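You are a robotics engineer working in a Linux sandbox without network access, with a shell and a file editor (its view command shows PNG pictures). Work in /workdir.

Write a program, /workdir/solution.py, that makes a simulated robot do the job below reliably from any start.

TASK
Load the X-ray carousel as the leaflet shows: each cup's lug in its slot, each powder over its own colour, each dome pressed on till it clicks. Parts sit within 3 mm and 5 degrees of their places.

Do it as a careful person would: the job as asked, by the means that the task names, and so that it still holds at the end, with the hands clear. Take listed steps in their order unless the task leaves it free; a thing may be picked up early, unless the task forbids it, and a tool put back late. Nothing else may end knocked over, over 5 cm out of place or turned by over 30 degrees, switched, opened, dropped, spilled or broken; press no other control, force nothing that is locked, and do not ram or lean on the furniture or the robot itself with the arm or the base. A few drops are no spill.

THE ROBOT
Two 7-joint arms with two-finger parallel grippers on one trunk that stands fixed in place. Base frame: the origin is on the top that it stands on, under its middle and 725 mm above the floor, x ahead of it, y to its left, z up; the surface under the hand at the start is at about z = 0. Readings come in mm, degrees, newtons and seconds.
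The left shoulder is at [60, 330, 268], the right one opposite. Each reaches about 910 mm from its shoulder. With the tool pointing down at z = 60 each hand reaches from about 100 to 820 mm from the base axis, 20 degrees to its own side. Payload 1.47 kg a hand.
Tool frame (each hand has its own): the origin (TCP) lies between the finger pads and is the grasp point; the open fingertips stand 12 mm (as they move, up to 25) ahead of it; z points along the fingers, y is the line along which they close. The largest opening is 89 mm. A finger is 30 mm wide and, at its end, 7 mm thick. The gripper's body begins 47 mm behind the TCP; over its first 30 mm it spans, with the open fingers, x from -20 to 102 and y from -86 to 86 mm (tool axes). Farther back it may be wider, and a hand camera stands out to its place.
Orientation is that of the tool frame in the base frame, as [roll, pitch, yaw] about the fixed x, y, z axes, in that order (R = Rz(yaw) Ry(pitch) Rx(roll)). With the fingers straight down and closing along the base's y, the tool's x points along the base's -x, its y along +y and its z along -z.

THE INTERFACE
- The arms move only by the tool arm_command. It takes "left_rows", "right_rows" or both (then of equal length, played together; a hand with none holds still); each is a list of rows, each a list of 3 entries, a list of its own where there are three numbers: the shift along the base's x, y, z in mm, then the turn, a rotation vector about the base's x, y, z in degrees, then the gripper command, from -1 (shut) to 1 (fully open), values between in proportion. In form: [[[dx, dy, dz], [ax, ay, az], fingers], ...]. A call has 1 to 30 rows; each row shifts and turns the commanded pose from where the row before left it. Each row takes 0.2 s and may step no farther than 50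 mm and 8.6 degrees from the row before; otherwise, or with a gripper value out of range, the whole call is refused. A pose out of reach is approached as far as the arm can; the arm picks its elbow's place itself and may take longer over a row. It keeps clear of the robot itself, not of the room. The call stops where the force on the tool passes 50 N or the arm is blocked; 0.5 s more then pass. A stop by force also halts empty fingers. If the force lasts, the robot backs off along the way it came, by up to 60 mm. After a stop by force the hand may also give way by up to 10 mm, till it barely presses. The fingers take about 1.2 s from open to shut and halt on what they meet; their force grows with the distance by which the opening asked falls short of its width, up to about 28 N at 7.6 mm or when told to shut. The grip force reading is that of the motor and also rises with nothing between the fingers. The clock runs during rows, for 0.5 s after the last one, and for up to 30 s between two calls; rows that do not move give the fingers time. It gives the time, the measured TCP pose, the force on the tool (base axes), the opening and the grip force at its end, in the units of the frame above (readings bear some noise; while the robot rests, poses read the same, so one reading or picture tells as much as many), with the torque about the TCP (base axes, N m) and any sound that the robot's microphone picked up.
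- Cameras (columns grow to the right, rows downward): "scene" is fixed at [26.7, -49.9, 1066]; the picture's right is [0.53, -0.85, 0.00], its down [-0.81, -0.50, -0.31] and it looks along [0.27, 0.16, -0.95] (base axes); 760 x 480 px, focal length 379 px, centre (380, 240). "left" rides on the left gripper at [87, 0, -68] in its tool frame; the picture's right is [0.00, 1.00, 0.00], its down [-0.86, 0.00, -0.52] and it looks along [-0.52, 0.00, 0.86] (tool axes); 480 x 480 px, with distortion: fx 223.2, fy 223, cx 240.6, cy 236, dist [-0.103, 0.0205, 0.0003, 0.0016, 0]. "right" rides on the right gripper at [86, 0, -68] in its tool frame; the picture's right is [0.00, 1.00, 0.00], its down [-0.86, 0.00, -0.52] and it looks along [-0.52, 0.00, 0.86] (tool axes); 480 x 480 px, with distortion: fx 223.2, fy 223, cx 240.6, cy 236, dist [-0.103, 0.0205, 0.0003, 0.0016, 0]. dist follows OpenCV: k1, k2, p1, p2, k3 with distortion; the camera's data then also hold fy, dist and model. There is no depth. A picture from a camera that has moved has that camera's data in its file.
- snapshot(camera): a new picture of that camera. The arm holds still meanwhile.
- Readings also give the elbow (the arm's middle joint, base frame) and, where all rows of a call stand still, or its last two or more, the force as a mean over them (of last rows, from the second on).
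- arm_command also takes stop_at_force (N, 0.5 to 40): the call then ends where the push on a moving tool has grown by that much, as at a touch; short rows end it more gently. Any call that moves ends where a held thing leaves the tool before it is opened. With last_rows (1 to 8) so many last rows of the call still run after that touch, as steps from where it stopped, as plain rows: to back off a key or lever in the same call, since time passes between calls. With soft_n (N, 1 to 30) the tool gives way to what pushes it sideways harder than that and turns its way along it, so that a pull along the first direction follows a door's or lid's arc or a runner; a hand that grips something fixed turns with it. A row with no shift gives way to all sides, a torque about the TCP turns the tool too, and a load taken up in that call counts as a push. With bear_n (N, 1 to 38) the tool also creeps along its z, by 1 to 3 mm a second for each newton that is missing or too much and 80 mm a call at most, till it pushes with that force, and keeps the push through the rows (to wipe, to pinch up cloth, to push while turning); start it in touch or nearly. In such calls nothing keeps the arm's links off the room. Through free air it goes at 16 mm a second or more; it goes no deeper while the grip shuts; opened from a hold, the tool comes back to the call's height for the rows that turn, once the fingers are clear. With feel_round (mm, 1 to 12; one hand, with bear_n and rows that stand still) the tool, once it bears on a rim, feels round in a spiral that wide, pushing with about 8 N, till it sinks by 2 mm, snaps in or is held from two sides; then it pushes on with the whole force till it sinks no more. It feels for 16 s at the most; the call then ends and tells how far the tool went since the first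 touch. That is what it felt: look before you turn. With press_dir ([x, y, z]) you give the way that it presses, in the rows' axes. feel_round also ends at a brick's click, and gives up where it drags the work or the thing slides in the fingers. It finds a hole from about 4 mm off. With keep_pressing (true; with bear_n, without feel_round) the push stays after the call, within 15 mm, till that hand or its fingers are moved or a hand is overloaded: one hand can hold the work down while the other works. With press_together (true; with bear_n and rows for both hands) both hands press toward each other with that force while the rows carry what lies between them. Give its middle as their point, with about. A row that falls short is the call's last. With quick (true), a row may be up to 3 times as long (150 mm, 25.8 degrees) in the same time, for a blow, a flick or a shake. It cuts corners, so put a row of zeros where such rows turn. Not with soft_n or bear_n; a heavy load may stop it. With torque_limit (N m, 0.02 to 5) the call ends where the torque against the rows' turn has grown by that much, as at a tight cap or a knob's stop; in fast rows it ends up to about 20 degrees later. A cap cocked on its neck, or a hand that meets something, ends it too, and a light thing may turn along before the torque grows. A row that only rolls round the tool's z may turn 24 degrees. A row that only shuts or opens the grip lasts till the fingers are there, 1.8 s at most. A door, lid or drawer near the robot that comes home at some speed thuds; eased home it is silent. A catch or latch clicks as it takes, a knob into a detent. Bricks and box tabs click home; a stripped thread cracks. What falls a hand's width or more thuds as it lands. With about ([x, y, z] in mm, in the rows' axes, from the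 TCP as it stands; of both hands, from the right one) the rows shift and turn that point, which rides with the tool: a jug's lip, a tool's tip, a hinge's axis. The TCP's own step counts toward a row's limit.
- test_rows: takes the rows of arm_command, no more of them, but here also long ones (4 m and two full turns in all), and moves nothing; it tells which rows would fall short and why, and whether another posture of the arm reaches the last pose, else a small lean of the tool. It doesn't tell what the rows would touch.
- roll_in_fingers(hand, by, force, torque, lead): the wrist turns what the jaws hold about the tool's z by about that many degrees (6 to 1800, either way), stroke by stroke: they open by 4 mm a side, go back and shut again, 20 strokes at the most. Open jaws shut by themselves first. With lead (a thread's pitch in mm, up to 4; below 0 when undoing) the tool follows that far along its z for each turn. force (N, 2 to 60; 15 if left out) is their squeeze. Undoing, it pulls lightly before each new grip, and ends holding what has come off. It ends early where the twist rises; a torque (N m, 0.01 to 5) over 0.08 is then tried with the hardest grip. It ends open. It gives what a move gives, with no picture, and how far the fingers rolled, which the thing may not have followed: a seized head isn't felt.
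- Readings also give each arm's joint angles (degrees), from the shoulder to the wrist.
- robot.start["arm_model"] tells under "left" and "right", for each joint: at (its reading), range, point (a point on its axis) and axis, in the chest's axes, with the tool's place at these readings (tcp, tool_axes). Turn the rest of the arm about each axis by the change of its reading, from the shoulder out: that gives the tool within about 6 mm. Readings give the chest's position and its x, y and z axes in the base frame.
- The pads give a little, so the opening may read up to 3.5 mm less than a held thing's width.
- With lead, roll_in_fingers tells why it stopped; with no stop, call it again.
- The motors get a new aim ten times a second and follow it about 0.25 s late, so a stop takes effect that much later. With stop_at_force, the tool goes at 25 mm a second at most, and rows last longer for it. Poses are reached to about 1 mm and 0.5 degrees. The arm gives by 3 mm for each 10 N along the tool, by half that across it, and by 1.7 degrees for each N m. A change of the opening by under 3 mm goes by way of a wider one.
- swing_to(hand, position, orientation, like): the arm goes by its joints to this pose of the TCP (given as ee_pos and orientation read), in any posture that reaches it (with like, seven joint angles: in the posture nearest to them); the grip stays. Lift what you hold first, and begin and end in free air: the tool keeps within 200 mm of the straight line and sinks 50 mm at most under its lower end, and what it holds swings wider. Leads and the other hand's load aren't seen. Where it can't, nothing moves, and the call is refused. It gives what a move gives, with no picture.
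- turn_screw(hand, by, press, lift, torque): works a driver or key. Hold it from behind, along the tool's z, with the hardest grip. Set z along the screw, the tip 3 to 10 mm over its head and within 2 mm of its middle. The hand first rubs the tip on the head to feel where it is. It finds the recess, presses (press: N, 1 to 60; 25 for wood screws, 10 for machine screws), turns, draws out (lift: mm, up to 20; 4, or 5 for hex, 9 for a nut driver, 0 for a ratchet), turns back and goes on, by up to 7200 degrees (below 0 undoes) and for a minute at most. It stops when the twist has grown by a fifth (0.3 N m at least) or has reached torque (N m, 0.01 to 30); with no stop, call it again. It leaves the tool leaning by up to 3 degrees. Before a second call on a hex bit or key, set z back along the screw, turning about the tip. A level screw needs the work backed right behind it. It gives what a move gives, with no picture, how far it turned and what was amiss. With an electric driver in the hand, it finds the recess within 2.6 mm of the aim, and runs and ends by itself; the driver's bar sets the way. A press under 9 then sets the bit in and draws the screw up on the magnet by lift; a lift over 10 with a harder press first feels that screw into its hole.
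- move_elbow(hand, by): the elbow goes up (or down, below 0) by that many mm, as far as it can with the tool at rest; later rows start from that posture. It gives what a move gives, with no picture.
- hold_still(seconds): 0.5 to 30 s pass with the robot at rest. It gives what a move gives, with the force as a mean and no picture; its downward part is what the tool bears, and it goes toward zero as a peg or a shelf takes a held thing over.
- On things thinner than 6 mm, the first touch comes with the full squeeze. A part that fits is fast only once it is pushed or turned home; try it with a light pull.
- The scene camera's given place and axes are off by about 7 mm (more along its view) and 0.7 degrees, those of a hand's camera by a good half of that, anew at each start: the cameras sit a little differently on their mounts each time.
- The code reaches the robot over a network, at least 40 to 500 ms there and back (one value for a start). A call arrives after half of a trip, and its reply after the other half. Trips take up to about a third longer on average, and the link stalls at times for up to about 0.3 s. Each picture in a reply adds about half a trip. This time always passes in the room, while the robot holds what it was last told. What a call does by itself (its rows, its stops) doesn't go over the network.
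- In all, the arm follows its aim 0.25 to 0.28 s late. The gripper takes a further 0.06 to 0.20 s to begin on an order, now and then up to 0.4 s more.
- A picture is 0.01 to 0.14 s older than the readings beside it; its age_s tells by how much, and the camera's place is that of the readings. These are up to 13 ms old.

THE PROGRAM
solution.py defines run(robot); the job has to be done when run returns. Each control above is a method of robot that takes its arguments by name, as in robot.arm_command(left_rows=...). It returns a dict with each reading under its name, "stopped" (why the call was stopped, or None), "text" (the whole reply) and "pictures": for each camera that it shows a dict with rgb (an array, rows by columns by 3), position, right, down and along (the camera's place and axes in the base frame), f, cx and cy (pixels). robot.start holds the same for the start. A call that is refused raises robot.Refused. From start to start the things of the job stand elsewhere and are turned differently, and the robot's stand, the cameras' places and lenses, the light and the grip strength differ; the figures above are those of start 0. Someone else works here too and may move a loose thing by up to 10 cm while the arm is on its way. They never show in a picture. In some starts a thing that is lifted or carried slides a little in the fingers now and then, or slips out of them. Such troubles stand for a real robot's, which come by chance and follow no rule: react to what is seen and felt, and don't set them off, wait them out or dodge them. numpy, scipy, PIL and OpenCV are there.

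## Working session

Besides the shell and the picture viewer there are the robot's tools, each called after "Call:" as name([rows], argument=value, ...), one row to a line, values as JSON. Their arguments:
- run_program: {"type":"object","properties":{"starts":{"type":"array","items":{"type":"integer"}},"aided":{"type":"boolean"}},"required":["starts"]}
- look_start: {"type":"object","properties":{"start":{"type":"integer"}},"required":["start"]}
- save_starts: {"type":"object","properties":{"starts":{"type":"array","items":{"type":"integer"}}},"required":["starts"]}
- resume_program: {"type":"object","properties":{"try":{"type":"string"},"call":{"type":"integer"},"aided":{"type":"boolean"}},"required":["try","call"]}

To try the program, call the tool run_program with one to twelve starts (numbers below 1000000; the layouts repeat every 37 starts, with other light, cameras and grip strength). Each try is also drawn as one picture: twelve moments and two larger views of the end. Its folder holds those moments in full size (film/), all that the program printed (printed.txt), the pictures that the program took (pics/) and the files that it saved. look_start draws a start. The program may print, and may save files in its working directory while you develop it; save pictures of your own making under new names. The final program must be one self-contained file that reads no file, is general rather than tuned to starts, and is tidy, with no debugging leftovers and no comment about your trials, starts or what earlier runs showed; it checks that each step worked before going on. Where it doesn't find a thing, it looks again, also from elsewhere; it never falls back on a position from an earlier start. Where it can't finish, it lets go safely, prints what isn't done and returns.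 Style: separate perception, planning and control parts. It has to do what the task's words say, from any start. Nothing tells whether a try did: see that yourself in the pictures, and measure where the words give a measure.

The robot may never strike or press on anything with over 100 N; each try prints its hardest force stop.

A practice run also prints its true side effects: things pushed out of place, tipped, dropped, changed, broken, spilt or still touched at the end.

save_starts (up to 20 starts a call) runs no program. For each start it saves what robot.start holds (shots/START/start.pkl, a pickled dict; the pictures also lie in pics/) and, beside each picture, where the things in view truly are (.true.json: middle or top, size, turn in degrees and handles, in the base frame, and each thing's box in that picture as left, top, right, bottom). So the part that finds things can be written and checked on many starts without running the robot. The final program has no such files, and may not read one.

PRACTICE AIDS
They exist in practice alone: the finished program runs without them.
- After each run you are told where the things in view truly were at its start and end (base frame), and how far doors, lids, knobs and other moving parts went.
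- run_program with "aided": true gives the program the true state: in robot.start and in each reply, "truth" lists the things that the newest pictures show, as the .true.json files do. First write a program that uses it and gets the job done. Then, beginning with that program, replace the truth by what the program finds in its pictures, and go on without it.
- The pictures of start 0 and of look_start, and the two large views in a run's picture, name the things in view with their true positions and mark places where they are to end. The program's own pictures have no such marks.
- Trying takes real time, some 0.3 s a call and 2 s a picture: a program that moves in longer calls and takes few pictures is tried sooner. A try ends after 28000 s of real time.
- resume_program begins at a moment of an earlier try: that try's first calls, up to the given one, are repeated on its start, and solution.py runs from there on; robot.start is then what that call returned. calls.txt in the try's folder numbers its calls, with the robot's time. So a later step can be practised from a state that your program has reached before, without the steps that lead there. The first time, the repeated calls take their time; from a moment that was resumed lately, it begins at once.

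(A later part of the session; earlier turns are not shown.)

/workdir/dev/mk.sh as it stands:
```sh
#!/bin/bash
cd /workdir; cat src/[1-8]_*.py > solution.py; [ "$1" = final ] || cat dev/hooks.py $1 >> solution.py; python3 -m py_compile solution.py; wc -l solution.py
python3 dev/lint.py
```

```bash
cd /workdir; for s in 358 322 361; do echo == $s; grep -c "HEARD snap" runs/036_start$s/log.txt; grep -E "LYING|HEARD" runs/036_start$s/log.txt | cut -c1-200; done; grep -B7 -A3 "did not get hold" runs/036_start322/log.txt runs/036_start361/log.txt | cut -d- -f2- | cut -c1-240
```

```text
== 358
4
LYING 3 dome [277.4 161.8  28.5] yaw -0.0 tilt 3.2 score 0.45 | TRUE green powder sample err [-0.6 -0.2 -0.5] yaw 60.0 tilt 0
   #204 t332.3 arm_c l n5 {'bear_n': 8} [278.7 161.6  50.8] [ 179.8   -0.2 -144.8] F [-3.2  4.1  6.4] gap 43.5 J [  43  -16   -6  168   -3   28 -105]  HEARD snap HELD d[ 0.2 -0.1  0.1] yaw -85 tilt 0
LYING 3 dome [351.2 237.2  29.5] yaw 0.3 tilt 4.5 score 0.47 | TRUE sample dome err [-0.8  0.2  0.5] yaw -108.0 tilt 0
   #241 t391.7 arm_c l n5 {'bear_n': 8} [352.7 236.1  53.3] [-179.7   -0.1   85.2] F [-2.2  1.2  6.2] gap 43.2 J [ -3 -10  22 161   8  29  97]  HEARD snap HELD d[-0.5  0.3  0.4] yaw -151 tilt 0
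LYING 3 dome [276.9 237.2  28.5] yaw 0.1 tilt 4.5 score 0.54 | TRUE yellow powder sample err [-0.1  1.2 -0.5] yaw -175.0 tilt 0
   #280 t454.1 arm_c l n5 {'bear_n': 8} [278.  236.7  52.5] [ 180.     0.1 -134.6] F [-2.2  1.3  8.5] gap 43.1 J [  26  -26   -3  175   -3   31 -109]  HEARD snap HELD d[ 1.  -0.5  0.1] yaw -79 tilt 0
LYING 3 dome [352.4 162.6  28.8] yaw 0.1 tilt 3.2 score 0.52 | TRUE red powder sample err [ 0.4 -0.4 -0.2] yaw -129.0 tilt 0
   #318 t514.3 arm_c l n5 {'bear_n': 8} [353.5 161.7  53.6] [-179.8    0.1   85.1] F [-3.7  1.3  8.3] gap 43.6 J [  9  -5  22 156   4  29 112]  HEARD snap HELD d[ 0.3 -0.5  0.3] yaw 2 tilt 0
== 322
4
LYING 3 dome [ 282.9 -298.6   28.9] yaw 0.0 tilt 6.7 score 0.36 | TRUE sample dome err [ 0.9 -0.6 -0.1] yaw -23.0 tilt 0
   #278 t477.9 arm_c r n5 {'bear_n': 8} [ 282.9 -298.    52.7] [-179.7    0.2  136.1] F [-2.9 -4.3  8.7] gap 44.1 J [  16  -30  -12  177  -11   32 -120]  HEARD snap HELD d[ 0.5 -0.5  0.3] yaw 11 tilt 
LYING 3 dome [ 268.  -224.5   27.6] yaw -0.0 tilt 2.2 score 0.41 | TRUE green powder sample err [-0.   0.5 -1.4] yaw 86.0 tilt 0
   #316 t539.7 arm_c r n5 {'bear_n': 8} [ 267.6 -225.7   52.9] [-180.     0.   -93.7] F [-2.1 -1.8  7.2] gap 43.7 J [ 20 -28   9 176   8  31 115]  HEARD snap HELD d[-0.8 -0.3 -0.1] yaw -112 tilt 0
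LYING 3 dome [ 193.8 -240.6   30.4] yaw 0.4 tilt 11.2 score 0.53 | TRUE sample dome err [-0.2  1.4  2.4] yaw 106.0 tilt 8
   #377 t640.2 arm_c r n16 {'stop_at_force': 3} [ 192.8 -239.8   56. ] [-179.9   11.6   16.5] F [-0.1 -0.4 -1. ] gap 43.6 J [ 36 -39  -8 180  -3  50  16] STOP stopped in row 16 (right hand): the force
LYING 3 dome [ 208.6 -314.2   28.1] yaw -0.1 tilt 5.8 score 0.52 | TRUE blue powder sample err [-0.4 -1.2 -0.9] yaw 153.0 tilt 0
   #416 t704.7 arm_c r n5 {'bear_n': 8} [ 210.9 -313.6   57.2] [179.9  18.2 -33.6] F [-3.5  0.7  8.5] gap 43.8 J [  3 -36 -10 178   3  54  27]  HEARD snap HELD d[-0.7  0.5  0.8] yaw -38 tilt 0
== 361
4
LYING 3 dome [283.5 -11.   28.9] yaw 0.1 tilt 3.2 score 0.53 | TRUE sample dome err [ 0.5 -1.  -0.1] yaw 35.0 tilt 0
   #226 t363.3 arm_c r n5 {'bear_n': 8} [282.2 -10.8  53.5] [ 179.8    0.  -168.2] F [-1.5 -3.2  7.6] gap 44.2 J [  50    4    5  146    0   30 -136]  HEARD snap HELD d[-0.3  0.5  0.3] yaw -26 tilt 0
LYING 3 dome [ 232.7 -104.2   29.4] yaw -0.0 tilt 3.2 score 0.42 | TRUE sample dome err [ 0.7 -0.2  0.4] yaw 21.0 tilt 0
   #281 t448.4 arm_c r n5 {'bear_n': 8} [ 232.6 -104.    54.1] [179.8  -0.3 -68. ] F [-1.4 -1.7  6.4] gap 43.7 J [ 39 -15  16 166   8  29 115]  HEARD snap HELD d[-0.5 -0.8  0.2] yaw 139 tilt 0
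LYING 3 dome [304.5 -82.6  28.5] yaw 0.0 tilt 1.0 score 0.46 | TRUE blue powder sample err [-0.5  0.4 -0.5] yaw -37.0 tilt 0
   #321 t510.4 arm_c r n5 {'bear_n': 8} [305.  -82.1  52.8] [-180.     0.   161.8] F [-1.6 -1.4  7.6] gap 43.6 J [  56   -2  -11  154   -1   29 -116]  HEARD snap HELD d[-0.2  0.1  0.1] yaw 41 tilt 0
LYING 3 dome [211.8 -30.9  29.2] yaw -0.0 tilt 2.2 score 0.38 | TRUE sample dome err [0.8 1.1 0.2] yaw -7.0 tilt 0
   #362 t577.5 arm_c l n5 {'bear_n': 8} [211.7 -32.7  53.3] [-180.    -0.1 -178.2] F [-0.3  1.8  7.9] gap 43.6 J [  23    7   43  145   -8   31 -105]  HEARD snap HELD d[-0.9 -0.3  0.4] yaw -159 tilt 0
   #75 t152.4 arm_c r n14  [  85.8 -128.9  111.6] [-179.6    5.8   46.5] F [ 1.3 -0.2  0.4] gap 58.2 J [ 77 -45   3 173   7  57  29]   
   #76 snap 14 right
   #78 t155.1 arm_c r n3  [  86.  -127.4  112.6] [-179.7    5.8   46.4] F [ 0.  -0.2 -0.1] gap 58.2 J [ 77 -45   3 173   7  57  29]   
  reach_for -> RELAY cost 131 [  80.  -133.7    0. ] yaw -93.4 tilt 0.0 tool [196.9  84.3  32.7 -37.7   6. ] | TRUE sample cup err [-0.3  0.3  0. ] yaw -94.0 tilt 0
   #79 t156.8 arm_c r n5  [  81.5 -132.6   62.1] [-179.9    5.8   46.7] F [ 0.6 -0.1 -0.4] gap 58.2 J [ 78 -36   4 178   9  43  28]   
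   #80 t159.0 arm_c r n8 {'stop_at_force': 6} [  78.9 -133.1   32.5] [180.    6.   46.6] F [0.2 0.5 0.3] gap 58.2 J [ 79 -26   5 179  10  32  28]   
   #81 t160.9 arm_c r n2  [  78.9 -133.1   32.4] [180.    5.9  46.6] F [ 0.1  0.3 -0.6] gap 0.0 J [ 79 -26   5 179  10  32  28]   
runs/036_start322/log.txt:SETBACK in pick the right hand did not get hold of the cup
recover right
   #82 t162.8 arm_c r n2  [  79.2 -133.3   32.4] [180.    5.9  46.6] F [-0.1  0.3 -0.3] gap 44.4 J [ 79 -26   5 179  10  32  27]   
   #83 t164.6 arm_c r n6  [  83.7 -128.3  104.1] [180.    5.9  46.6] F [-0.4 -0.2 -0.7] gap 44.4 J [ 76 -44   5 173   8  56  28]   
-
   #231 t371.2 arm_c r n12  [ 465.1 -169.6  102. ] [-179.9    0.1  140.1] F [-0.1  0.9  0.3] gap 57.9 J [  32    5  -10  134    1   41 -119]   
   #232 snap 46 right
   #234 t373.6 arm_c r n3  [ 465.3 -169.3  103.5] [-179.9    0.2  140.1] F [0.9 0.5 0.1] gap 57.9 J [  32    5  -10  134    1   41 -119]   
  reach_for -> blue cost 12 [ 464.9 -169.5    0. ] yaw 0.0 tilt 0.0 tool [435.5  21.6  25.7 118.4  -0. ] | TRUE sample dome err [-0.1  0.5  0. ] yaw 7.0 tilt 0
   #235 t375.0 arm_c r n4  [ 464.6 -169.7   55.9] [-179.8    0.1  140.1] F [ 0.6  0.3 -0.5] gap 57.9 J [  31   11   -9  136    3   34 -120]   
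   #236 t377.4 arm_c r n9 {'stop_at_force': 6} [ 463.2 -169.5   25.9] [-179.9    0.2  140.1] F [ 0.   0.6 -0.6] gap 57.9 J [  30   15   -8  136    4   28 -121]   
   #237 t379.4 arm_c r n2  [ 463.2 -169.5   25.8] [-179.9    0.2  140.1] F [-0.1  0.6 -0.2] gap 0.3 J [  30   15   -8  136    4   28 -121]   
runs/036_start361/log.txt:SETBACK in pick the right hand did not get hold of the dome
recover right
   #238 t380.9 arm_c r n2  [ 463.2 -169.5   25.8] [-179.9    0.2  140.1] F [-1.   0.3  0.8] gap 43.9 J [  30   15   -8  136    4   28 -121]   
   #239 t382.7 arm_c r n6  [ 464.5 -169.9  104.7] [-179.9    0.2  140.1] F [ 0.4  0.3 -0.4] gap 43.9 J [  30    4   -8  134    1   42 -119]   
```

```bash
cd /workdir; cat src/5_plan.py
```

```text
# ======================================================================================
# Planning
# ======================================================================================

HOVER = 80.0            # how far the hand stands back from a part to look at it
PATH_MARGIN = 8.0
MAX_SWIVEL = 155.0      # of the hand camera, from pointing away from the shoulder
MAX_LUG_ANGLE = 60.0    # between a held cup's lug and the hand camera, which has to see it
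MAX_SEATING_LEAN = 24.0
RELAY_COST = 120.0      # of setting a part down on the way, in rows of travel


def tool_pose(position, yaw, lean=0.0):
    """The tool with its fingers down, its camera toward yaw, and its body leaning to the camera's side."""
    return upright(position, yaw) @ frame(turn=[180, 0, 0]) @ frame(turn=np.multiply.outer(lean, [0, -1, 0]))


def backed_off(tools, distance):
    return tools @ frame([0, 0, -distance])


def line(start, goal, step):
    """Tool poses, one a row and at most step apart, on the straight way to the goal."""
    count = int(max(length(origin(goal) - origin(start)) / step, length(turn_between(start, goal)) / 6)) + 1
    return between(start, goal, np.linspace(0, 1, count + 1)[1:])


def to_polar(hand, tools):
    """Tool poses as radius, azimuth and height about the shoulder, the camera's swivel, and the lean."""
    offset = origin(tools) - SHOULDER[hand]
    azimuth = heading(offset)
    return np.stack([length(offset[..., :2]), azimuth, origin(tools)[..., 2],
                     wrap(heading(tools[..., :3, 1]) + 90 - azimuth),
                     -np.degrees(np.arcsin(tools[..., 2, 0]))], -1)


def from_polar(hand, polar):
    radius, azimuth, z, swivel, lean = np.moveaxis(polar, -1, 0)
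    position = SHOULDER[hand] * [1, 1, 0] + radius[..., None] * direction(azimuth) + z[..., None] * UP
    return tool_pose(position, azimuth + swivel, lean)


def row_count(start, end):
    """How many rows it takes at an easy pace from one polar pose to another."""
    radius, azimuth, z, swivel, lean = np.moveaxis(end - start, -1, 0)
    arc = np.maximum(start[..., 0], end[..., 0]) * np.radians(azimuth)
    return np.hypot(np.sqrt(radius ** 2 + arc ** 2 + z ** 2) / 36, np.hypot(azimuth + swivel, lean) / 8)


def opening_for(shape):
    return 2 * shape.radius + 14


def carry_height(shape):
    """The least height of a carried part's foot that clears the carousel as it is then loaded."""
    return max(shape.seat + shape.height, KNOB_TOP) + 10


def hand_spheres(gap, shape=None, grip=None):
    """The gripper, and the part that it holds, as rows of centre and radius in the tool's frame."""
    tip, half = fingertip(gap), gap / 2
    finger = np.array([[x, half + 3.5, tip - 3.5, 3.5] for x in (-11.5, -4, 4, 11.5)]
                      + [[x, half + 5, tip - 19, 7] for x in (-8, 8)]
                      + [[0, half + 10, tip - 42, 15], [0, half + 22, tip - 65, 17],
                         [0, half + 28, tip - 85, 17], [0, 28, -90, 42]])
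    body = [[0, 0, -130, 52], [0, 0, -190, 52], [0, 0, -255, 55],
            [92, 0, -78, 22], [62, 0, -105, 14], [-60, 0, -115, 16]]
    load = np.c_[apply(grip, circle(shape.radius - 4, 7, 45.0)), np.full(8, 7)] if shape else np.empty((0, 4))
    return np.vstack([finger, finger * [1, -1, 1, 1], body, load])


def rod_distance(points, start, end):
    along = np.clip((points - start) @ (end - start) / length(end - start) ** 2, 0, 1)
    return length(points - start - along[..., None] * (end - start))


def solid_distance(excess):
    """Distance to a box or post from how far a point lies beyond its faces; below zero inside."""
    return length(np.maximum(excess, 0)) + np.minimum(excess.max(-1), 0)


class Space:
    """The room that one hand has to move in."""

    def __init__(self, world, arms, hand, spheres, without=None):
        self.hand, self.spheres = hand, spheres
        self.mishaps = [tool for side, tool in world.mishaps if side == hand]
        self.leaflet, self.leaflet_error = world.leaflet, world.leaflet_error
        self.posts = np.array([[*place[:2], radius, top] for place, radius, top in standing_things(world, without)])
        self.fences = room_fences(world)
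        other = arms[OTHER[hand]]
        wrist, palm, camera = apply(other.tool, np.array([[0, 0, -WRIST_BACK], [0, 0, -40], [92, 0, -78]]))
        self.rods = [(*MAST, 25), (SHOULDER[OTHER[hand]], other.elbow, 95), (other.elbow, wrist, 90),
                     (wrist, palm, 85), (palm, camera, 35)]

    def slack(self, tools, floor=0.0):
        """For each tool pose, the distance to each obstacle and to each limit of the arm."""
        centres = apply(tools, self.spheres[:, :3])
        z = centres[..., 2:]
        beside = length(centres[..., None, :2] - self.posts[:, :2]) - self.posts[:, 2]
        across, back, _ = np.moveaxis((centres - origin(self.leaflet)) @ self.leaflet[:3, :3], -1, 0)
        _, depth, height = leaflet_point(0, LEAFLET_LENGTH)
        sheet = np.stack([np.abs(across) - LEAFLET_HALF_WIDTH, np.maximum(
            z[..., 0] - height, (z[..., 0] * depth - back * height) / LEAFLET_LENGTH)], -1)
        plate = np.maximum(MAST_PLATE[0] - centres, centres - MAST_PLATE[1])
        walls = [np.maximum((limits - centres @ normals.T).min(-1), z[..., 0] - top)
                 for normals, limits, top in self.fences]
        distances = np.concatenate([
            z - floor, solid_distance(np.stack([beside, z - self.posts[:, 3]], -1)),
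            np.stack([solid_distance(sheet) - self.leaflet_error, solid_distance(plate) - 4, *walls,
                      *(rod_distance(centres, start, end) - radius for start, end, radius in self.rods)], -1)], -1)
        return np.concatenate([(distances - self.spheres[:, 3:]).min(-2), self.elbow_room(tools)[..., None],
                               reach_slack(self.hand, tools)], -1)

    def elbow_room(self, tools):
        normals, limits, _ = self.fences[0]
        return (limits - elbow_place(self.hand, tools) @ normals.T).min(-1) - ELBOW_RADIUS

    def clearance(self, tools, floor=0.0):
        return self.slack(tools, floor).min(-1)

    def over_things(self, polar):
        """Whether a part carried at these polar poses hangs over something."""
        places = SHOULDER[self.hand] + polar[..., :1] * direction(polar[..., 1])
        return np.any([np.hypot(places[..., 0] - x, places[..., 1] - y) < radius + CUP.radius + 8
                       for x, y, radius, _ in self.posts], 0)


def standing_things(world, without):
    """Place, radius and height of all round things, but for one part or station."""
    yield MAST[0], MAST_FOOT_RADIUS + 3, MAST_FOOT_TOP
    for shoulder in SHOULDER.values():
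        yield shoulder, FLANGE_RADIUS + 3, FLANGE_TOP + 3
        yield shoulder, 58, 340
    for part in world.parts:
        if part is not without and part.error < 10 and part.score > 0.35:
            yield origin(part.pose), part.shape.radius, origin(part.pose)[2] + part.shape.height
            if part.lug_seen:
                yield apply(part.pose, np.array([[LUG_END - 4, 0, 0]]))[0], 5, origin(part.pose)[2] + LUG_TOP
    if world.carousel is not None:
        yield origin(world.carousel), PLATE_RADIUS, PLATE_TOP
        yield origin(world.carousel), KNOB_RADIUS, KNOB_TOP
        for colour in STATIONS:
            if colour != without:
                centre = origin(world.seat(colour, CUP))
                yield centre, RING_OUTER, RING_TOP
                yield centre, CUP.radius, world.stack_top(colour)


def room_fences(world):
    """Normals, limits and heights of fences inside which no wall or furnishing can be.

    The bench runs about along the leaflet. Walls can only lie beyond the leaflet, the robot and the
    parts; low things such as boxes may stand nearer, along the back.
    """
    def fence(angles, supports, top):
        normals = direction(yaw_of(world.leaflet) + np.array(angles, float))
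        return normals, np.max([point @ normals.T + room for points, room in supports for point in points], 0), top

    def corners(half_width, back):
        return apply(world.leaflet, lattice([-half_width, half_width], [back], [0]))

    walls = [(corners(LEAFLET_HALF_WIDTH, 190), 10), (corners(680, -200), 0),
             (SHOULDER.values(), 220), (world.places, 160)]
    boxes = [(corners(LEAFLET_HALF_WIDTH, 50), 0), (corners(680, -200), 0), (world.places, 60)]
    return [fence([-20, 0, 20, 70, 80, 90, 100, 110, 160, 180, 200], walls, 2000),
            fence([70, 80, 90, 100, 110], boxes, 68)]


def arm_span(hand, tools):
    """The level way that the arm points at these tool poses, and the span from its shoulder to its forearm's end."""
    axis = tools[..., :3, 2]
    wrist = origin(tools) - WRIST_BACK * axis - SHOULDER[hand]
    outward = unit(wrist * [1, 1, 0])
    return outward, wrist - WRIST_OFFSET * unit(outward - axis * (outward * axis).sum(-1, keepdims=True))


def elbow_place(hand, tools):
    """Where, in plan, the raised elbow is at these tool poses."""
    outward, span = arm_span(hand, tools)
    bend = (UPPER_ARM ** 2 + length(span) ** 2 - FOREARM ** 2) / (2 * UPPER_ARM * length(span))
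    rise = np.arctan2(span[..., 2], (span * outward).sum(-1)) + np.arccos(bend.clip(-1, 1))
    return SHOULDER[hand] + UPPER_ARM * np.cos(rise)[..., None] * outward


def reach_slack(hand, tools):
    """How far the arm is from being too stretched, too folded, too near a column or too twisted at these poses."""
    def spacing(points, side):
        return length((points - SHOULDER[side])[..., :2])

    knuckles, wrist = apply(tools, lattice([0], [-40, 40], [-60])), origin(backed_off(tools, WRIST_BACK))
    outward, span = arm_span(hand, tools)
    swivels = wrap(heading(tools[..., :3, 1]) + 90 - heading(outward)), to_polar(hand, tools)[..., 3]
    return np.stack([UPPER_ARM + FOREARM - 14 - length(span),
                     spacing(wrist, hand) - 207, spacing(wrist, OTHER[hand]) - 195,
                     *(spacing(knuckles, side).min(-1) - 132 for side in HANDS),
                     np.maximum(MAX_SWIVEL - np.abs(swivels).max(0), -1)], -1)


def plan_path(space, posture, goal, rng, laden=False):
    """Tool poses, one a row, on a free way to the goal; None where none is found.

    The way is sought over random poses in between, and its legs are checked only when they are wanted.
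    A laden hand goes round other things, rather than over them, where the way is not much longer.
    """
    def leg(first, second, density=1.0):
        count = int(density * costs[first, second]) + 1
        return from_polar(space.hand, np.linspace(nodes[first], nodes[second], count + 1)[1:])

    ends = to_polar(space.hand, np.array([posture.tool, goal]))
    if abs(ends[0, 3]) > MAX_SWIVEL:
        twist = posture.joints[6] * np.sign(SHOULDER[space.hand][1])
        ends[0, 3] = twist + wrap(ends[0, 3] - twist)
    needed = np.minimum(space.slack(from_polar(space.hand, ends), CLUTTER_TOP).min(0) - 1, PATH_MARGIN)
    vias = ends[0] + (ends[1] - ends[0]) * (rng.uniform(-0.2, 1.2, (500, 1)) + rng.normal(0, 0.25, (500, 5))).clip(0, 1)
    scatter = rng.normal(0, [130, 20, 110, 30, 4], (500, 5)) * rng.uniform(0, 1, (500, 1))
    vias += np.where([0, 0, 1, 0, 0], np.abs(scatter) * rng.integers(0, 2, (500, 1)), scatter)
    around = np.vstack([to_polar(space.hand, frame(circle(80, 0, 30.0)) @ end) for end in (posture.tool, goal)])
    around[:, 3] = np.repeat(ends[:, 3], 12) + wrap(around[:, 3] - np.repeat(ends[:, 3], 12))
    vias = np.vstack([around, vias])
    nodes = np.vstack([ends, vias[space.clearance(from_polar(space.hand, vias), CLUTTER_TOP) > PATH_MARGIN][:150]])
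    costs = row_count(nodes[:, None], nodes[None]) + 0.01
    graph, checked = costs + 1 + 0.05 * np.maximum(nodes[:, 2] - ends[:, 2].max(), 0), set()
    if laden:
        graph += 3 * costs * space.over_things(np.linspace(nodes[:, None], nodes[None], 25)[1::2]).mean(0)
    for _ in range(900):
        _, previous = dijkstra(graph, indices=0, return_predecessors=True)
        if previous[1] < 0:
            break
        route = [1]
        while route[0] != 0:
            route.insert(0, previous[route[0]])
        legs = list(zip(route, route[1:]))
        for pair in set(legs) - checked:
            checked.add(pair)
            if (space.slack(leg(*pair, density=2.5), CLUTTER_TOP) < needed).any():
                graph[pair] = 0
        if all(graph[pair] for pair in legs):
            return np.concatenate([leg(*pair) for pair in legs])
    return None
```

```bash
cd /workdir; cat src/2_view.py
```

```text
# ======================================================================================
# Perception
# ======================================================================================

GREY = np.array([0.3, 0.45, 0.25])
HUES = {"red": 3.0, "yellow": 46.0, "green": 135.0, "blue": 217.0}
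CHROMA = {"red": np.array([1.0, -0.5, -0.5]), "yellow": np.array([0.5, 0.5, -1.0]),
          "green": np.array([-0.7, 1.0, -0.3]), "blue": np.array([-1.0, 0.0, 1.0])}


def read(image, pixels):
    """Interpolated values of an image at pixel places; zero outside it."""
    flat = np.clip(pixels, -9, 9999).astype(np.float32).reshape(-1, pixels.shape[-2], 2)
    return cv2.remap(image, flat, None, cv2.INTER_LINEAR).reshape(pixels.shape[:-1] + image.shape[2:])


class View:
    """A white-balanced picture with its camera's pose and the error that this pose may cause.

    Masks tell which pixels may show a loose part (clear), its foot (bench) or the leaflet (backdrop).
    """

    def __init__(self, picture, pose, error=0.0):
        self.pose, self.error = pose, error
        self.focal = np.array([picture["f"], picture.get("fy", picture["f"])])
        self.centre = np.array([picture["cx"], picture["cy"]])
        self.distortion = np.asarray(picture.get("dist", np.zeros(5)), float)
        rgb = picture["rgb"].astype(np.float32)
        some = rgb[::4, ::4].reshape(-1, 3) + 1
        some = some[some.sum(1) >= np.median(some.sum(1))]
        cast = np.median(some / some.mean(1, keepdims=True), 0)
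        self.rgb = rgb / np.clip(cast, 0.75, 1.3)
        self.grey = (self.rgb @ GREY).astype(np.float32)
        self.clear, self.bench, self.backdrop = np.ones((3, *self.grey.shape), np.float32)

    def __copy__(self):
        twin = object.__new__(View)
        vars(twin).update(vars(self), clear=self.clear.copy(), bench=self.bench.copy())
        return twin

    def pixels(self, points):
        """Pixel places of points that are given in the camera's frame."""
        k1, k2, p1, p2, k3 = self.distortion
        depth = np.maximum(points[..., 2], 0.15 * length(points))
        x, y = points[..., 0] / depth, points[..., 1] / depth
        r2 = x * x + y * y
        gain = 1 + r2 * (k1 + r2 * (k2 + r2 * k3)) + 99 * (points[..., 2] <= 0)
        return self.centre + self.focal * np.stack(
            [x * gain + 2 * p1 * x * y + p2 * (r2 + 2 * x * x),
             y * gain + 2 * p2 * x * y + p1 * (r2 + 2 * y * y)], -1)

    def project(self, points):
        return self.pixels((points - origin(self.pose)) @ self.pose[:3, :3])

    def on_plane(self, pixels, z):
        """Where the rays of these pixels meet the level plane at height z."""
        flat = ((np.reshape(pixels, (-1, 1, 2)) - self.centre) / self.focal).astype(float)
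        flat = cv2.undistortPoints(flat, np.eye(3), self.distortion)[:, 0]
        rays = np.c_[flat, np.ones(len(flat))] @ self.pose[:3, :3].T
        eye = origin(self.pose)
        return eye + rays * ((z - eye[2]) / np.minimum(rays[:, 2:], -0.01))

    def scale(self, points):
        """Pixels to the mm at these points."""
        return self.focal[0] / length(points - origin(self.pose))

    def error_at(self, point):
        """How far off a place measured in this view may be."""
        return self.error + 1.25 / self.scale(point) ** 2 / unit(origin(self.pose) - point)[2]

    def shows(self, points):
        return read(self.clear, self.project(points)) > 0.99

    def shows_bench(self, points):
        return read(self.bench, self.project(points)) > 0.99

    def blot(self, points, *masks):
        """Strike a convex body from these masks. The lens bends its border, so that is drawn in short steps."""
        rays = unit((points - origin(self.pose)) @ self.pose[:3, :3])
        rays = rays[rays[:, 2] > 0.01]
        if len(rays) > 2:
            corners = rays[cv2.convexHull(np.float32(rays[:, :2] / rays[:, 2:]), returnPoints=False).ravel()]
            border = self.pixels(np.linspace(corners, np.roll(corners, -1, 0), 12, axis=1).reshape(-1, 3))
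            for mask in masks:
                cv2.fillPoly(mask, [border.clip(-9999, 9999).round().astype(np.int32)], 0)

    def hide(self, points):
        """Mask a convex body."""
        self.blot(points, self.clear, self.bench)

    def hide_standing(self, points):
        """Mask a convex body before whose foot a part may stand."""
        self.blot(points, self.bench)
        if points[:, 2].max() > CLUTTER_TOP:
            self.hide(np.maximum(points, [-np.inf, -np.inf, CLUTTER_TOP]))

    def hide_rod(self, start, end, radius):
        ball = radius * unit(lattice(*[[-1, -0.4, 0.4, 1]] * 3))
        knots = np.linspace(start, end, 5)
        for one, other in zip(knots, knots[1:]):
            self.hide(np.vstack([one + ball, other + ball]))

    def colour_map(self, colour):
        """How surely (0 to 1) each pixel has this colour."""
        hue, saturation, value = cv2.split(cv2.cvtColor(self.rgb, cv2.COLOR_RGB2HSV))
        vivid = np.clip((saturation * value / (value + 15) - 0.15) / 0.12, 0, 1)
        return (vivid * np.clip((26 - np.abs(wrap(hue - HUES[colour]))) / 8, 0, 1)).astype(np.float32)

    def edge_field(self, faint, unshade=0.0):
        """The slope of lightness, less a share of soft shading, scaled to length 1 where it is well over faint."""
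        sharp, soft = (cv2.GaussianBlur(np.log(self.grey + 25), (0, 0), blur) for blur in (0.7, 3))
        smooth = sharp - unshade * soft
        slope = np.dstack([cv2.Sobel(smooth, cv2.CV_32F, dx, 1 - dx) / 8 for dx in (1, 0)])
        power = (slope * slope).sum(2)
        return slope * (self.clear / np.sqrt(power + 6 * float(np.median(power)) + faint ** 2))[..., None]


def camera_pose(picture):
    pose = frame(picture["position"])
    axes = np.array([picture["right"], picture["down"], picture["along"]]).T
    pose[:3, :3] = Rotation.from_matrix(axes).as_matrix()
    return pose


def hide_gripper(view, tool, gap, margin):
    """Mask the hand that carries the camera."""
    tip, half = fingertip(gap), FINGER_HALF_WIDTH + margin
    for side in (-1, 1):
        inner = gap / 2 - margin / 2
        view.hide(apply(tool, np.vstack([
            lattice([-half, half], [side * inner, side * (gap / 2 + 7 + margin)], [tip + margin]),
            lattice([-half, half], [side * inner, side * (gap / 2 + 16 + margin)], [tip - 44])])))
        view.hide(apply(tool, np.vstack([
            lattice([-half, half], [side * inner, side * (gap / 2 + 26 + margin)], [tip - 42 + margin]),
            lattice([-half, half], [side * (gap / 2 + 4), side * (gap / 2 + 50)], [-66])])))
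    view.hide(apply(tool, lattice([10, 36 + margin], [-90, 90], [-52 + margin, -80])))


def hide_stand(view):
    """Mask the mast and the arms' columns."""
    view.hide_standing(cylinder(MAST_FOOT_RADIUS + 4, 0, MAST_FOOT_TOP))
    view.hide(lattice(*(MAST_PLATE + [[-4], [4]]).T))
    view.hide_rod(*MAST, 22)
    for shoulder in SHOULDER.values():
        foot = shoulder * [1, 1, 0]
        view.hide_standing(foot + cylinder(FLANGE_RADIUS + 3, 0, FLANGE_TOP))
        view.hide_standing(foot + cylinder(50, 0, 80))
        view.hide(foot + lattice([-105, 0], [-30, 30], [0, 60]))
        view.hide_rod(foot + 80 * UP, shoulder, 52)


def hide_arm(view, hand, elbow, tool):
    wrist, palm, camera = apply(tool, np.array([[0, 0, -WRIST_BACK], [0, 0, -45], [92, 0, -78]]))
    view.hide_rod(SHOULDER[hand], elbow, 85)
    view.hide_rod(elbow, wrist, 80)
    view.hide_rod(wrist, palm, 68)
    view.hide_rod(palm, camera, 26)


def hide_leaflet(view, leaflet):
    across, up = lattice(np.linspace(-1, 1, 9) * (LEAFLET_HALF_WIDTH + 10),
                         np.linspace(-8, LEAFLET_LENGTH + 10, 7)).T
    view.hide_standing(apply(leaflet, leaflet_point(across, up) - [0, 6, 0]))


def hide_part(view, shape, pose, margin):
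    view.hide(apply(pose, cylinder(shape.radius + margin, -margin, shape.height)))
    if shape is CUP:
        half = LUG_HALF_WIDTH + margin
        view.hide(apply(pose, lattice([0, LUG_END + margin], [-half, half], [-margin, LUG_TOP])))


# ---- Outlines of the things, and fitting them to the edges in a picture -----------------

class Edges(NamedTuple):
    """Points on edges. Across a signed edge, rgb @ channel grows in the direction outward."""
    points: np.ndarray
    tangents: np.ndarray
    outward: np.ndarray
    channel: np.ndarray
    signed: np.ndarray


def edge(points, tangents, outward, channel=None):
    """An edge from its points; without a channel it may be light to dark or dark to light."""
    columns = np.broadcast_arrays(points, tangents, outward, GREY if channel is None else channel)
    return Edges(*columns, np.full(len(points), channel is not None))


def join(edges):
    return Edges(*map(np.concatenate, zip(*edges)))


def rim(eye, radius, z, facing=(-1, 1), channel=None, angles=None, centre=np.zeros(3)):
    """The stretch of a level circle whose outer side faces the eye, in plan, by a cosine in this range."""
    outward = direction(np.arange(0, 360, 10.0) if angles is None else angles)
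    points = centre + radius * outward + z * UP
    cosine = (unit((eye - points) * [1, 1, 0]) * outward).sum(1)
    keep = (cosine.clip(-1, 1) >= facing[0]) & (cosine.clip(-1, 1) <= facing[1])
    return edge(points[keep], np.cross(UP, outward[keep]), outward[keep], channel)


def lug_outline(eye, lifted=False):
    """The lug's skyline; aloft, where the ground may be as black, only so much as has the cup behind it."""
    low, high = np.array([[CUP.radius, -LUG_HALF_WIDTH, 0], [LUG_END, LUG_HALF_WIDTH, LUG_TOP]])
    middle, half, axes = (low + high) / 2, (high - low) / 2, np.eye(3)
    edges = []
    for along in range(3):
        for first, second in lattice([-1, 1], [-1, 1]):
            faces = first * axes[along - 1], second * axes[along - 2]
            centre = middle + half * sum(faces)
            if (faces[0] @ (eye - centre) > 0) != (faces[1] @ (eye - centre) > 0):
                points = centre + np.outer(np.linspace(-0.6, 0.6, 6), half * axes[along])
                backed = length((points + (points - eye) * points[:, 2:] / eye[2])[:, :2]) < CUP.radius
                keep = ~behind_cup(points, eye) & (backed | (not lifted))
                edges.append(edge(points[keep], axes[along], sum(faces), GREY))
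    return join(edges)


def behind_cup(points, eye):
    """Whether the cup's body hides these points of its own frame from the eye."""
    rays = eye - points
    reach = (CUP.wall - points[..., 2]) / np.maximum(rays[..., 2], 1)
    nearest = -(points * rays)[..., :2].sum(-1) / np.maximum(length(rays[..., :2]) ** 2, 1)
    passing = points + rays * np.clip(nearest, 0, reach)[..., None]
    return length(passing[..., :2]) < CUP.radius - 0.3


def glass_outline(eye):
    """The skyline of a dome's glass, which is half an ellipsoid."""
    centre, size = 10.0 * UP, np.array([20.0, 20.0, 14.6])
    sight = (eye - centre) / size
    distance, sight = length(sight), unit(sight)
    side = unit(np.cross(UP, sight + [1e-6, 0, 0]))
    around = circle(1, 0, 10.0)[:, :2] @ [side, np.cross(sight, side)]
    points = sight / distance + np.sqrt(1 - distance ** -2) * around
    keep = points[:, 2] > 0.15
    return edge(centre + size * points[keep], size * np.cross(sight, around[keep]), around[keep])


def cup_outline(eye, lifted=False):
    """The edges of a cup that do not move with the light: its lug, its flanks and, aloft, its skyline."""
    edges = [lug_outline(eye, lifted), rim(eye, 22.0, 16.0, (-0.35, 0.35)), rim(eye, 16.0, 21.6, (-0.35, 0.35), GREY)]
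    return join(edges + lifted * [rim(eye, 22.0, 0.3, (0.15, 1)), rim(eye, 17.5, 20.8, (-1, -0.35))])


def part_outline(shape, eye, colour=""):
    """The round edges of a part that show from the eye, all in the part's frame."""
    if shape is CUP:
        edges = [rim(eye, 22.0, 0.3, (0.15, 1)), rim(eye, 22.0, 16.0, (-0.35, 1)),
                 rim(eye, 17.8, 20.5, (0.35, 1), -GREY), rim(eye, 16.0, 21.0, (-1, 0.35), GREY),
                 rim(eye, 14.6, 17.0, (-1, 0), -GREY)]
    elif shape is POWDER:
        gain, loss = (CHROMA[colour], -CHROMA[colour]) if colour else (None, None)
        edges = [rim(eye, 12.85, 13.4, channel=loss), rim(eye, 15.0, 11.4, (0.2, 1), gain),
                 rim(eye, 15.0, 5.4, (0.2, 1), loss), rim(eye, 14.6, 12.2, (-1, 0))]
    else:
        edges = [rim(eye, 21.8, 0.2, (0.05, 1), GREY), rim(eye, 21.6, 9.4, (-1, 0), GREY),
                 rim(eye, 20.0, 10.0, (0.1, 1), -GREY), glass_outline(eye)]
    return join(edges)


def held_outline(part, eye):
    """The edges of a part in the fingers that show against any ground."""
    if part.shape is DOME:
        return join([rim(eye, 21.8, 0.4, (0.3, 1), GREY, np.arange(0, 360, 3.0)), rim(eye, 21.6, 9.4, (-1, 0), GREY),
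                     rim(eye, 21.75, 10.0, (0.3, 1), -GREY), rim(eye, 19.75, 10.0, (0.1, 1), -GREY)])
    return cup_outline(eye, lifted=True) if part.shape is CUP else part_outline(POWDER, eye, part.colour)


def carousel_outline(eye):
    edges = [rim(eye, PLATE_RADIUS, 10.3, (-1, 0), GREY, np.arange(0, 360, 5.0))]
    for colour, angle in STATIONS.items():
        ring = {"angles": angle + np.arange(20, 341, 8.0), "centre": RING_CIRCLE * direction(angle)}
        edges += [rim(eye, RING_OUTER, RING_TOP, (-1, 1), -CHROMA[colour], **ring),
                  rim(eye, RING_OUTER, PLATE_TOP, (0.3, 1), -CHROMA[colour], **ring),
                  rim(eye, RING_INNER, RING_TOP, (0, 1), CHROMA[colour], **ring)]
    return join(edges)


def eye_in(pose, view):
    return origin(np.linalg.inv(pose) @ view.pose)


def trace(view, edges, seen_as):
    """Pixel places and outward normals of edges whose frame has the pose seen_as in the camera."""
    pixels, along, out = (view.pixels(apply(seen_as, edges.points + 0.05 * step))
                          for step in (0, edges.tangents, edges.outward))
    normals = unit((along - pixels)[..., ::-1] * [1, -1])
    return pixels, normals * np.where(((out - pixels) * normals).sum(-1) < 0, -1, 1)[..., None]


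def doubled(vectors):
    """Plane vectors with their angles doubled, so that opposite ones become the same."""
    x, y = vectors[..., 0], vectors[..., 1]
    return np.stack([x * x - y * y, 2 * x * y], -1)


def pose_scores(view, edges, poses):
    """How well (up to 1) the picture's edges follow a colourless outline at each of these poses."""
    def scores(some):
        pixels, normals = trace(view, edges, np.linalg.inv(view.pose) @ some)
        slope = read(edge_field, pixels)
        across = (slope * normals).sum(-1) * edges.channel.sum(1)
        astray = length(slope) ** 2 - across ** 2
        return (across * np.where(edges.signed, np.abs(across), across) - astray).mean(-1)

    edge_field = view.edge_field(faint=0.04, unshade=0.7)
    return np.concatenate([scores(poses[first:first + 2000]) for first in range(0, len(poses), 2000)])


def best_pose(view, edges, poses):
    return poses[pose_scores(view, edges, poses).argmax()]


def match_edges(view, edges, seen_as, reach):
    """Search across each edge point for the picture's edge; gives points, pixels and normals."""
    pixels, normals = trace(view, edges, seen_as)
    steps = np.arange(-reach - 2, reach + 2.01, 0.25)
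    lines = pixels[:, None] + normals[:, None] * steps[:, None]
    signal = (read(view.rgb, lines) * edges.channel[:, None]).sum(-1)
    slope = 4 * gaussian_filter1d(signal, 2.5, axis=1, order=1)[:, 7:-7]
    slope, steps = np.where(edges.signed[:, None], slope, np.abs(slope)), steps[8:-8]
    before, here, after = slope[:, :-2], slope[:, 1:-1], slope[:, 2:]
    peaks = here * ((here >= before) & (here > after) & (here > 1.0))
    best = np.arange(len(pixels)), (peaks * np.exp(-(steps / reach) ** 2)).argmax(1)
    bend = np.minimum((before - 2 * here + after)[best], -1e-6)
    shift = steps[best[1]] + 0.125 * (before - after)[best] / bend
    shown = read(view.clear, lines[:, 8:-8]).min(1) > 0.99
    found = shown & (peaks[best] > 0)
    return edges.points[found], (pixels + normals * shift[:, None])[found], normals[found], shown.sum()


class Fit(NamedTuple):
    values: np.ndarray
    share: float    # of the outline in sight that lies on an edge, in the worst view
    count: int      # outline points that lie on an edge, in the worst view


def fit_outline(views, outline, seen_as, spread, reaches=(4, 3, 2, 2)):
    """Fit the values for which the poses seen_as(values), one a view, put an outline on its edges.

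    The values start at zero, and spread tells how far from zero each may well be.
    """
    def errors(values):
        return [((view.pixels(apply(pose, points)) - pixels) * normals).sum(1)
                for view, pose, (points, pixels, normals, _) in zip(views, seen_as(values), matches)]

    values, prior = np.zeros(len(spread)), np.diag(np.asarray(spread, float) ** -2)
    for reach in reaches:
        matches = [match_edges(view, outline(origin(np.linalg.inv(pose))), pose, reach)
                   for view, pose in zip(views, seen_as(values))]
        error = np.concatenate(errors(values))
        slopes = np.array([np.concatenate(errors(values + 0.01 * axis)) - error
                           for axis in np.eye(len(values))]) / 0.01
        step = np.zeros(len(values))
        for width in reach * np.array([1, 0.5, 0.25, 0.25]):
            weighted = slopes / (1 + ((error + step @ slopes) / width) ** 2)
            step = -np.linalg.solve(weighted @ slopes.T + prior, weighted @ error + prior @ values)
        values = values + step
    counts = np.array([(np.abs(error) < 0.9).sum() for error in errors(values)])
    return Fit(values, (counts / np.maximum([match[3] for match in matches], 1)).min(), counts.min())


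def fit_pose(view, outline, pose, spread, reaches=(4, 3, 2, 2)):
    """Refine a pose; spread is given for shifts along and turns about its own axes, 0 for none."""
    free = np.flatnonzero(spread)

    def moved(values):
        return pose @ frame(*(values @ np.eye(6)[free]).reshape(2, 3))

    to_camera = np.linalg.inv(view.pose)
    fit = fit_outline([view], outline, lambda values: [to_camera @ moved(values)],
                      np.take(spread, free), reaches)
    return moved(fit.values), fit
```

```bash
cd /workdir; dev/mk.sh final; cp solution.py dev/final_v3.py; grep -n -i -E "truth|open\(|pickle|_log|hook|debug|todo|start [0-9]|trial" solution.py; tail -5 solution.py; md5sum solution.py
```

```text
2170 solution.py
long lines: []
    finally:
        job.stand_down()
        undone = [f"the {shape.name} at {station}"
                  for station, count in job.world.loaded.items() for shape in STACK[count:]]
        print(f"Not done: {', '.join(undone)}." if undone else "The carousel is loaded.")
cec00f625e5968c04cc3988deb7a0e62  solution.py
```

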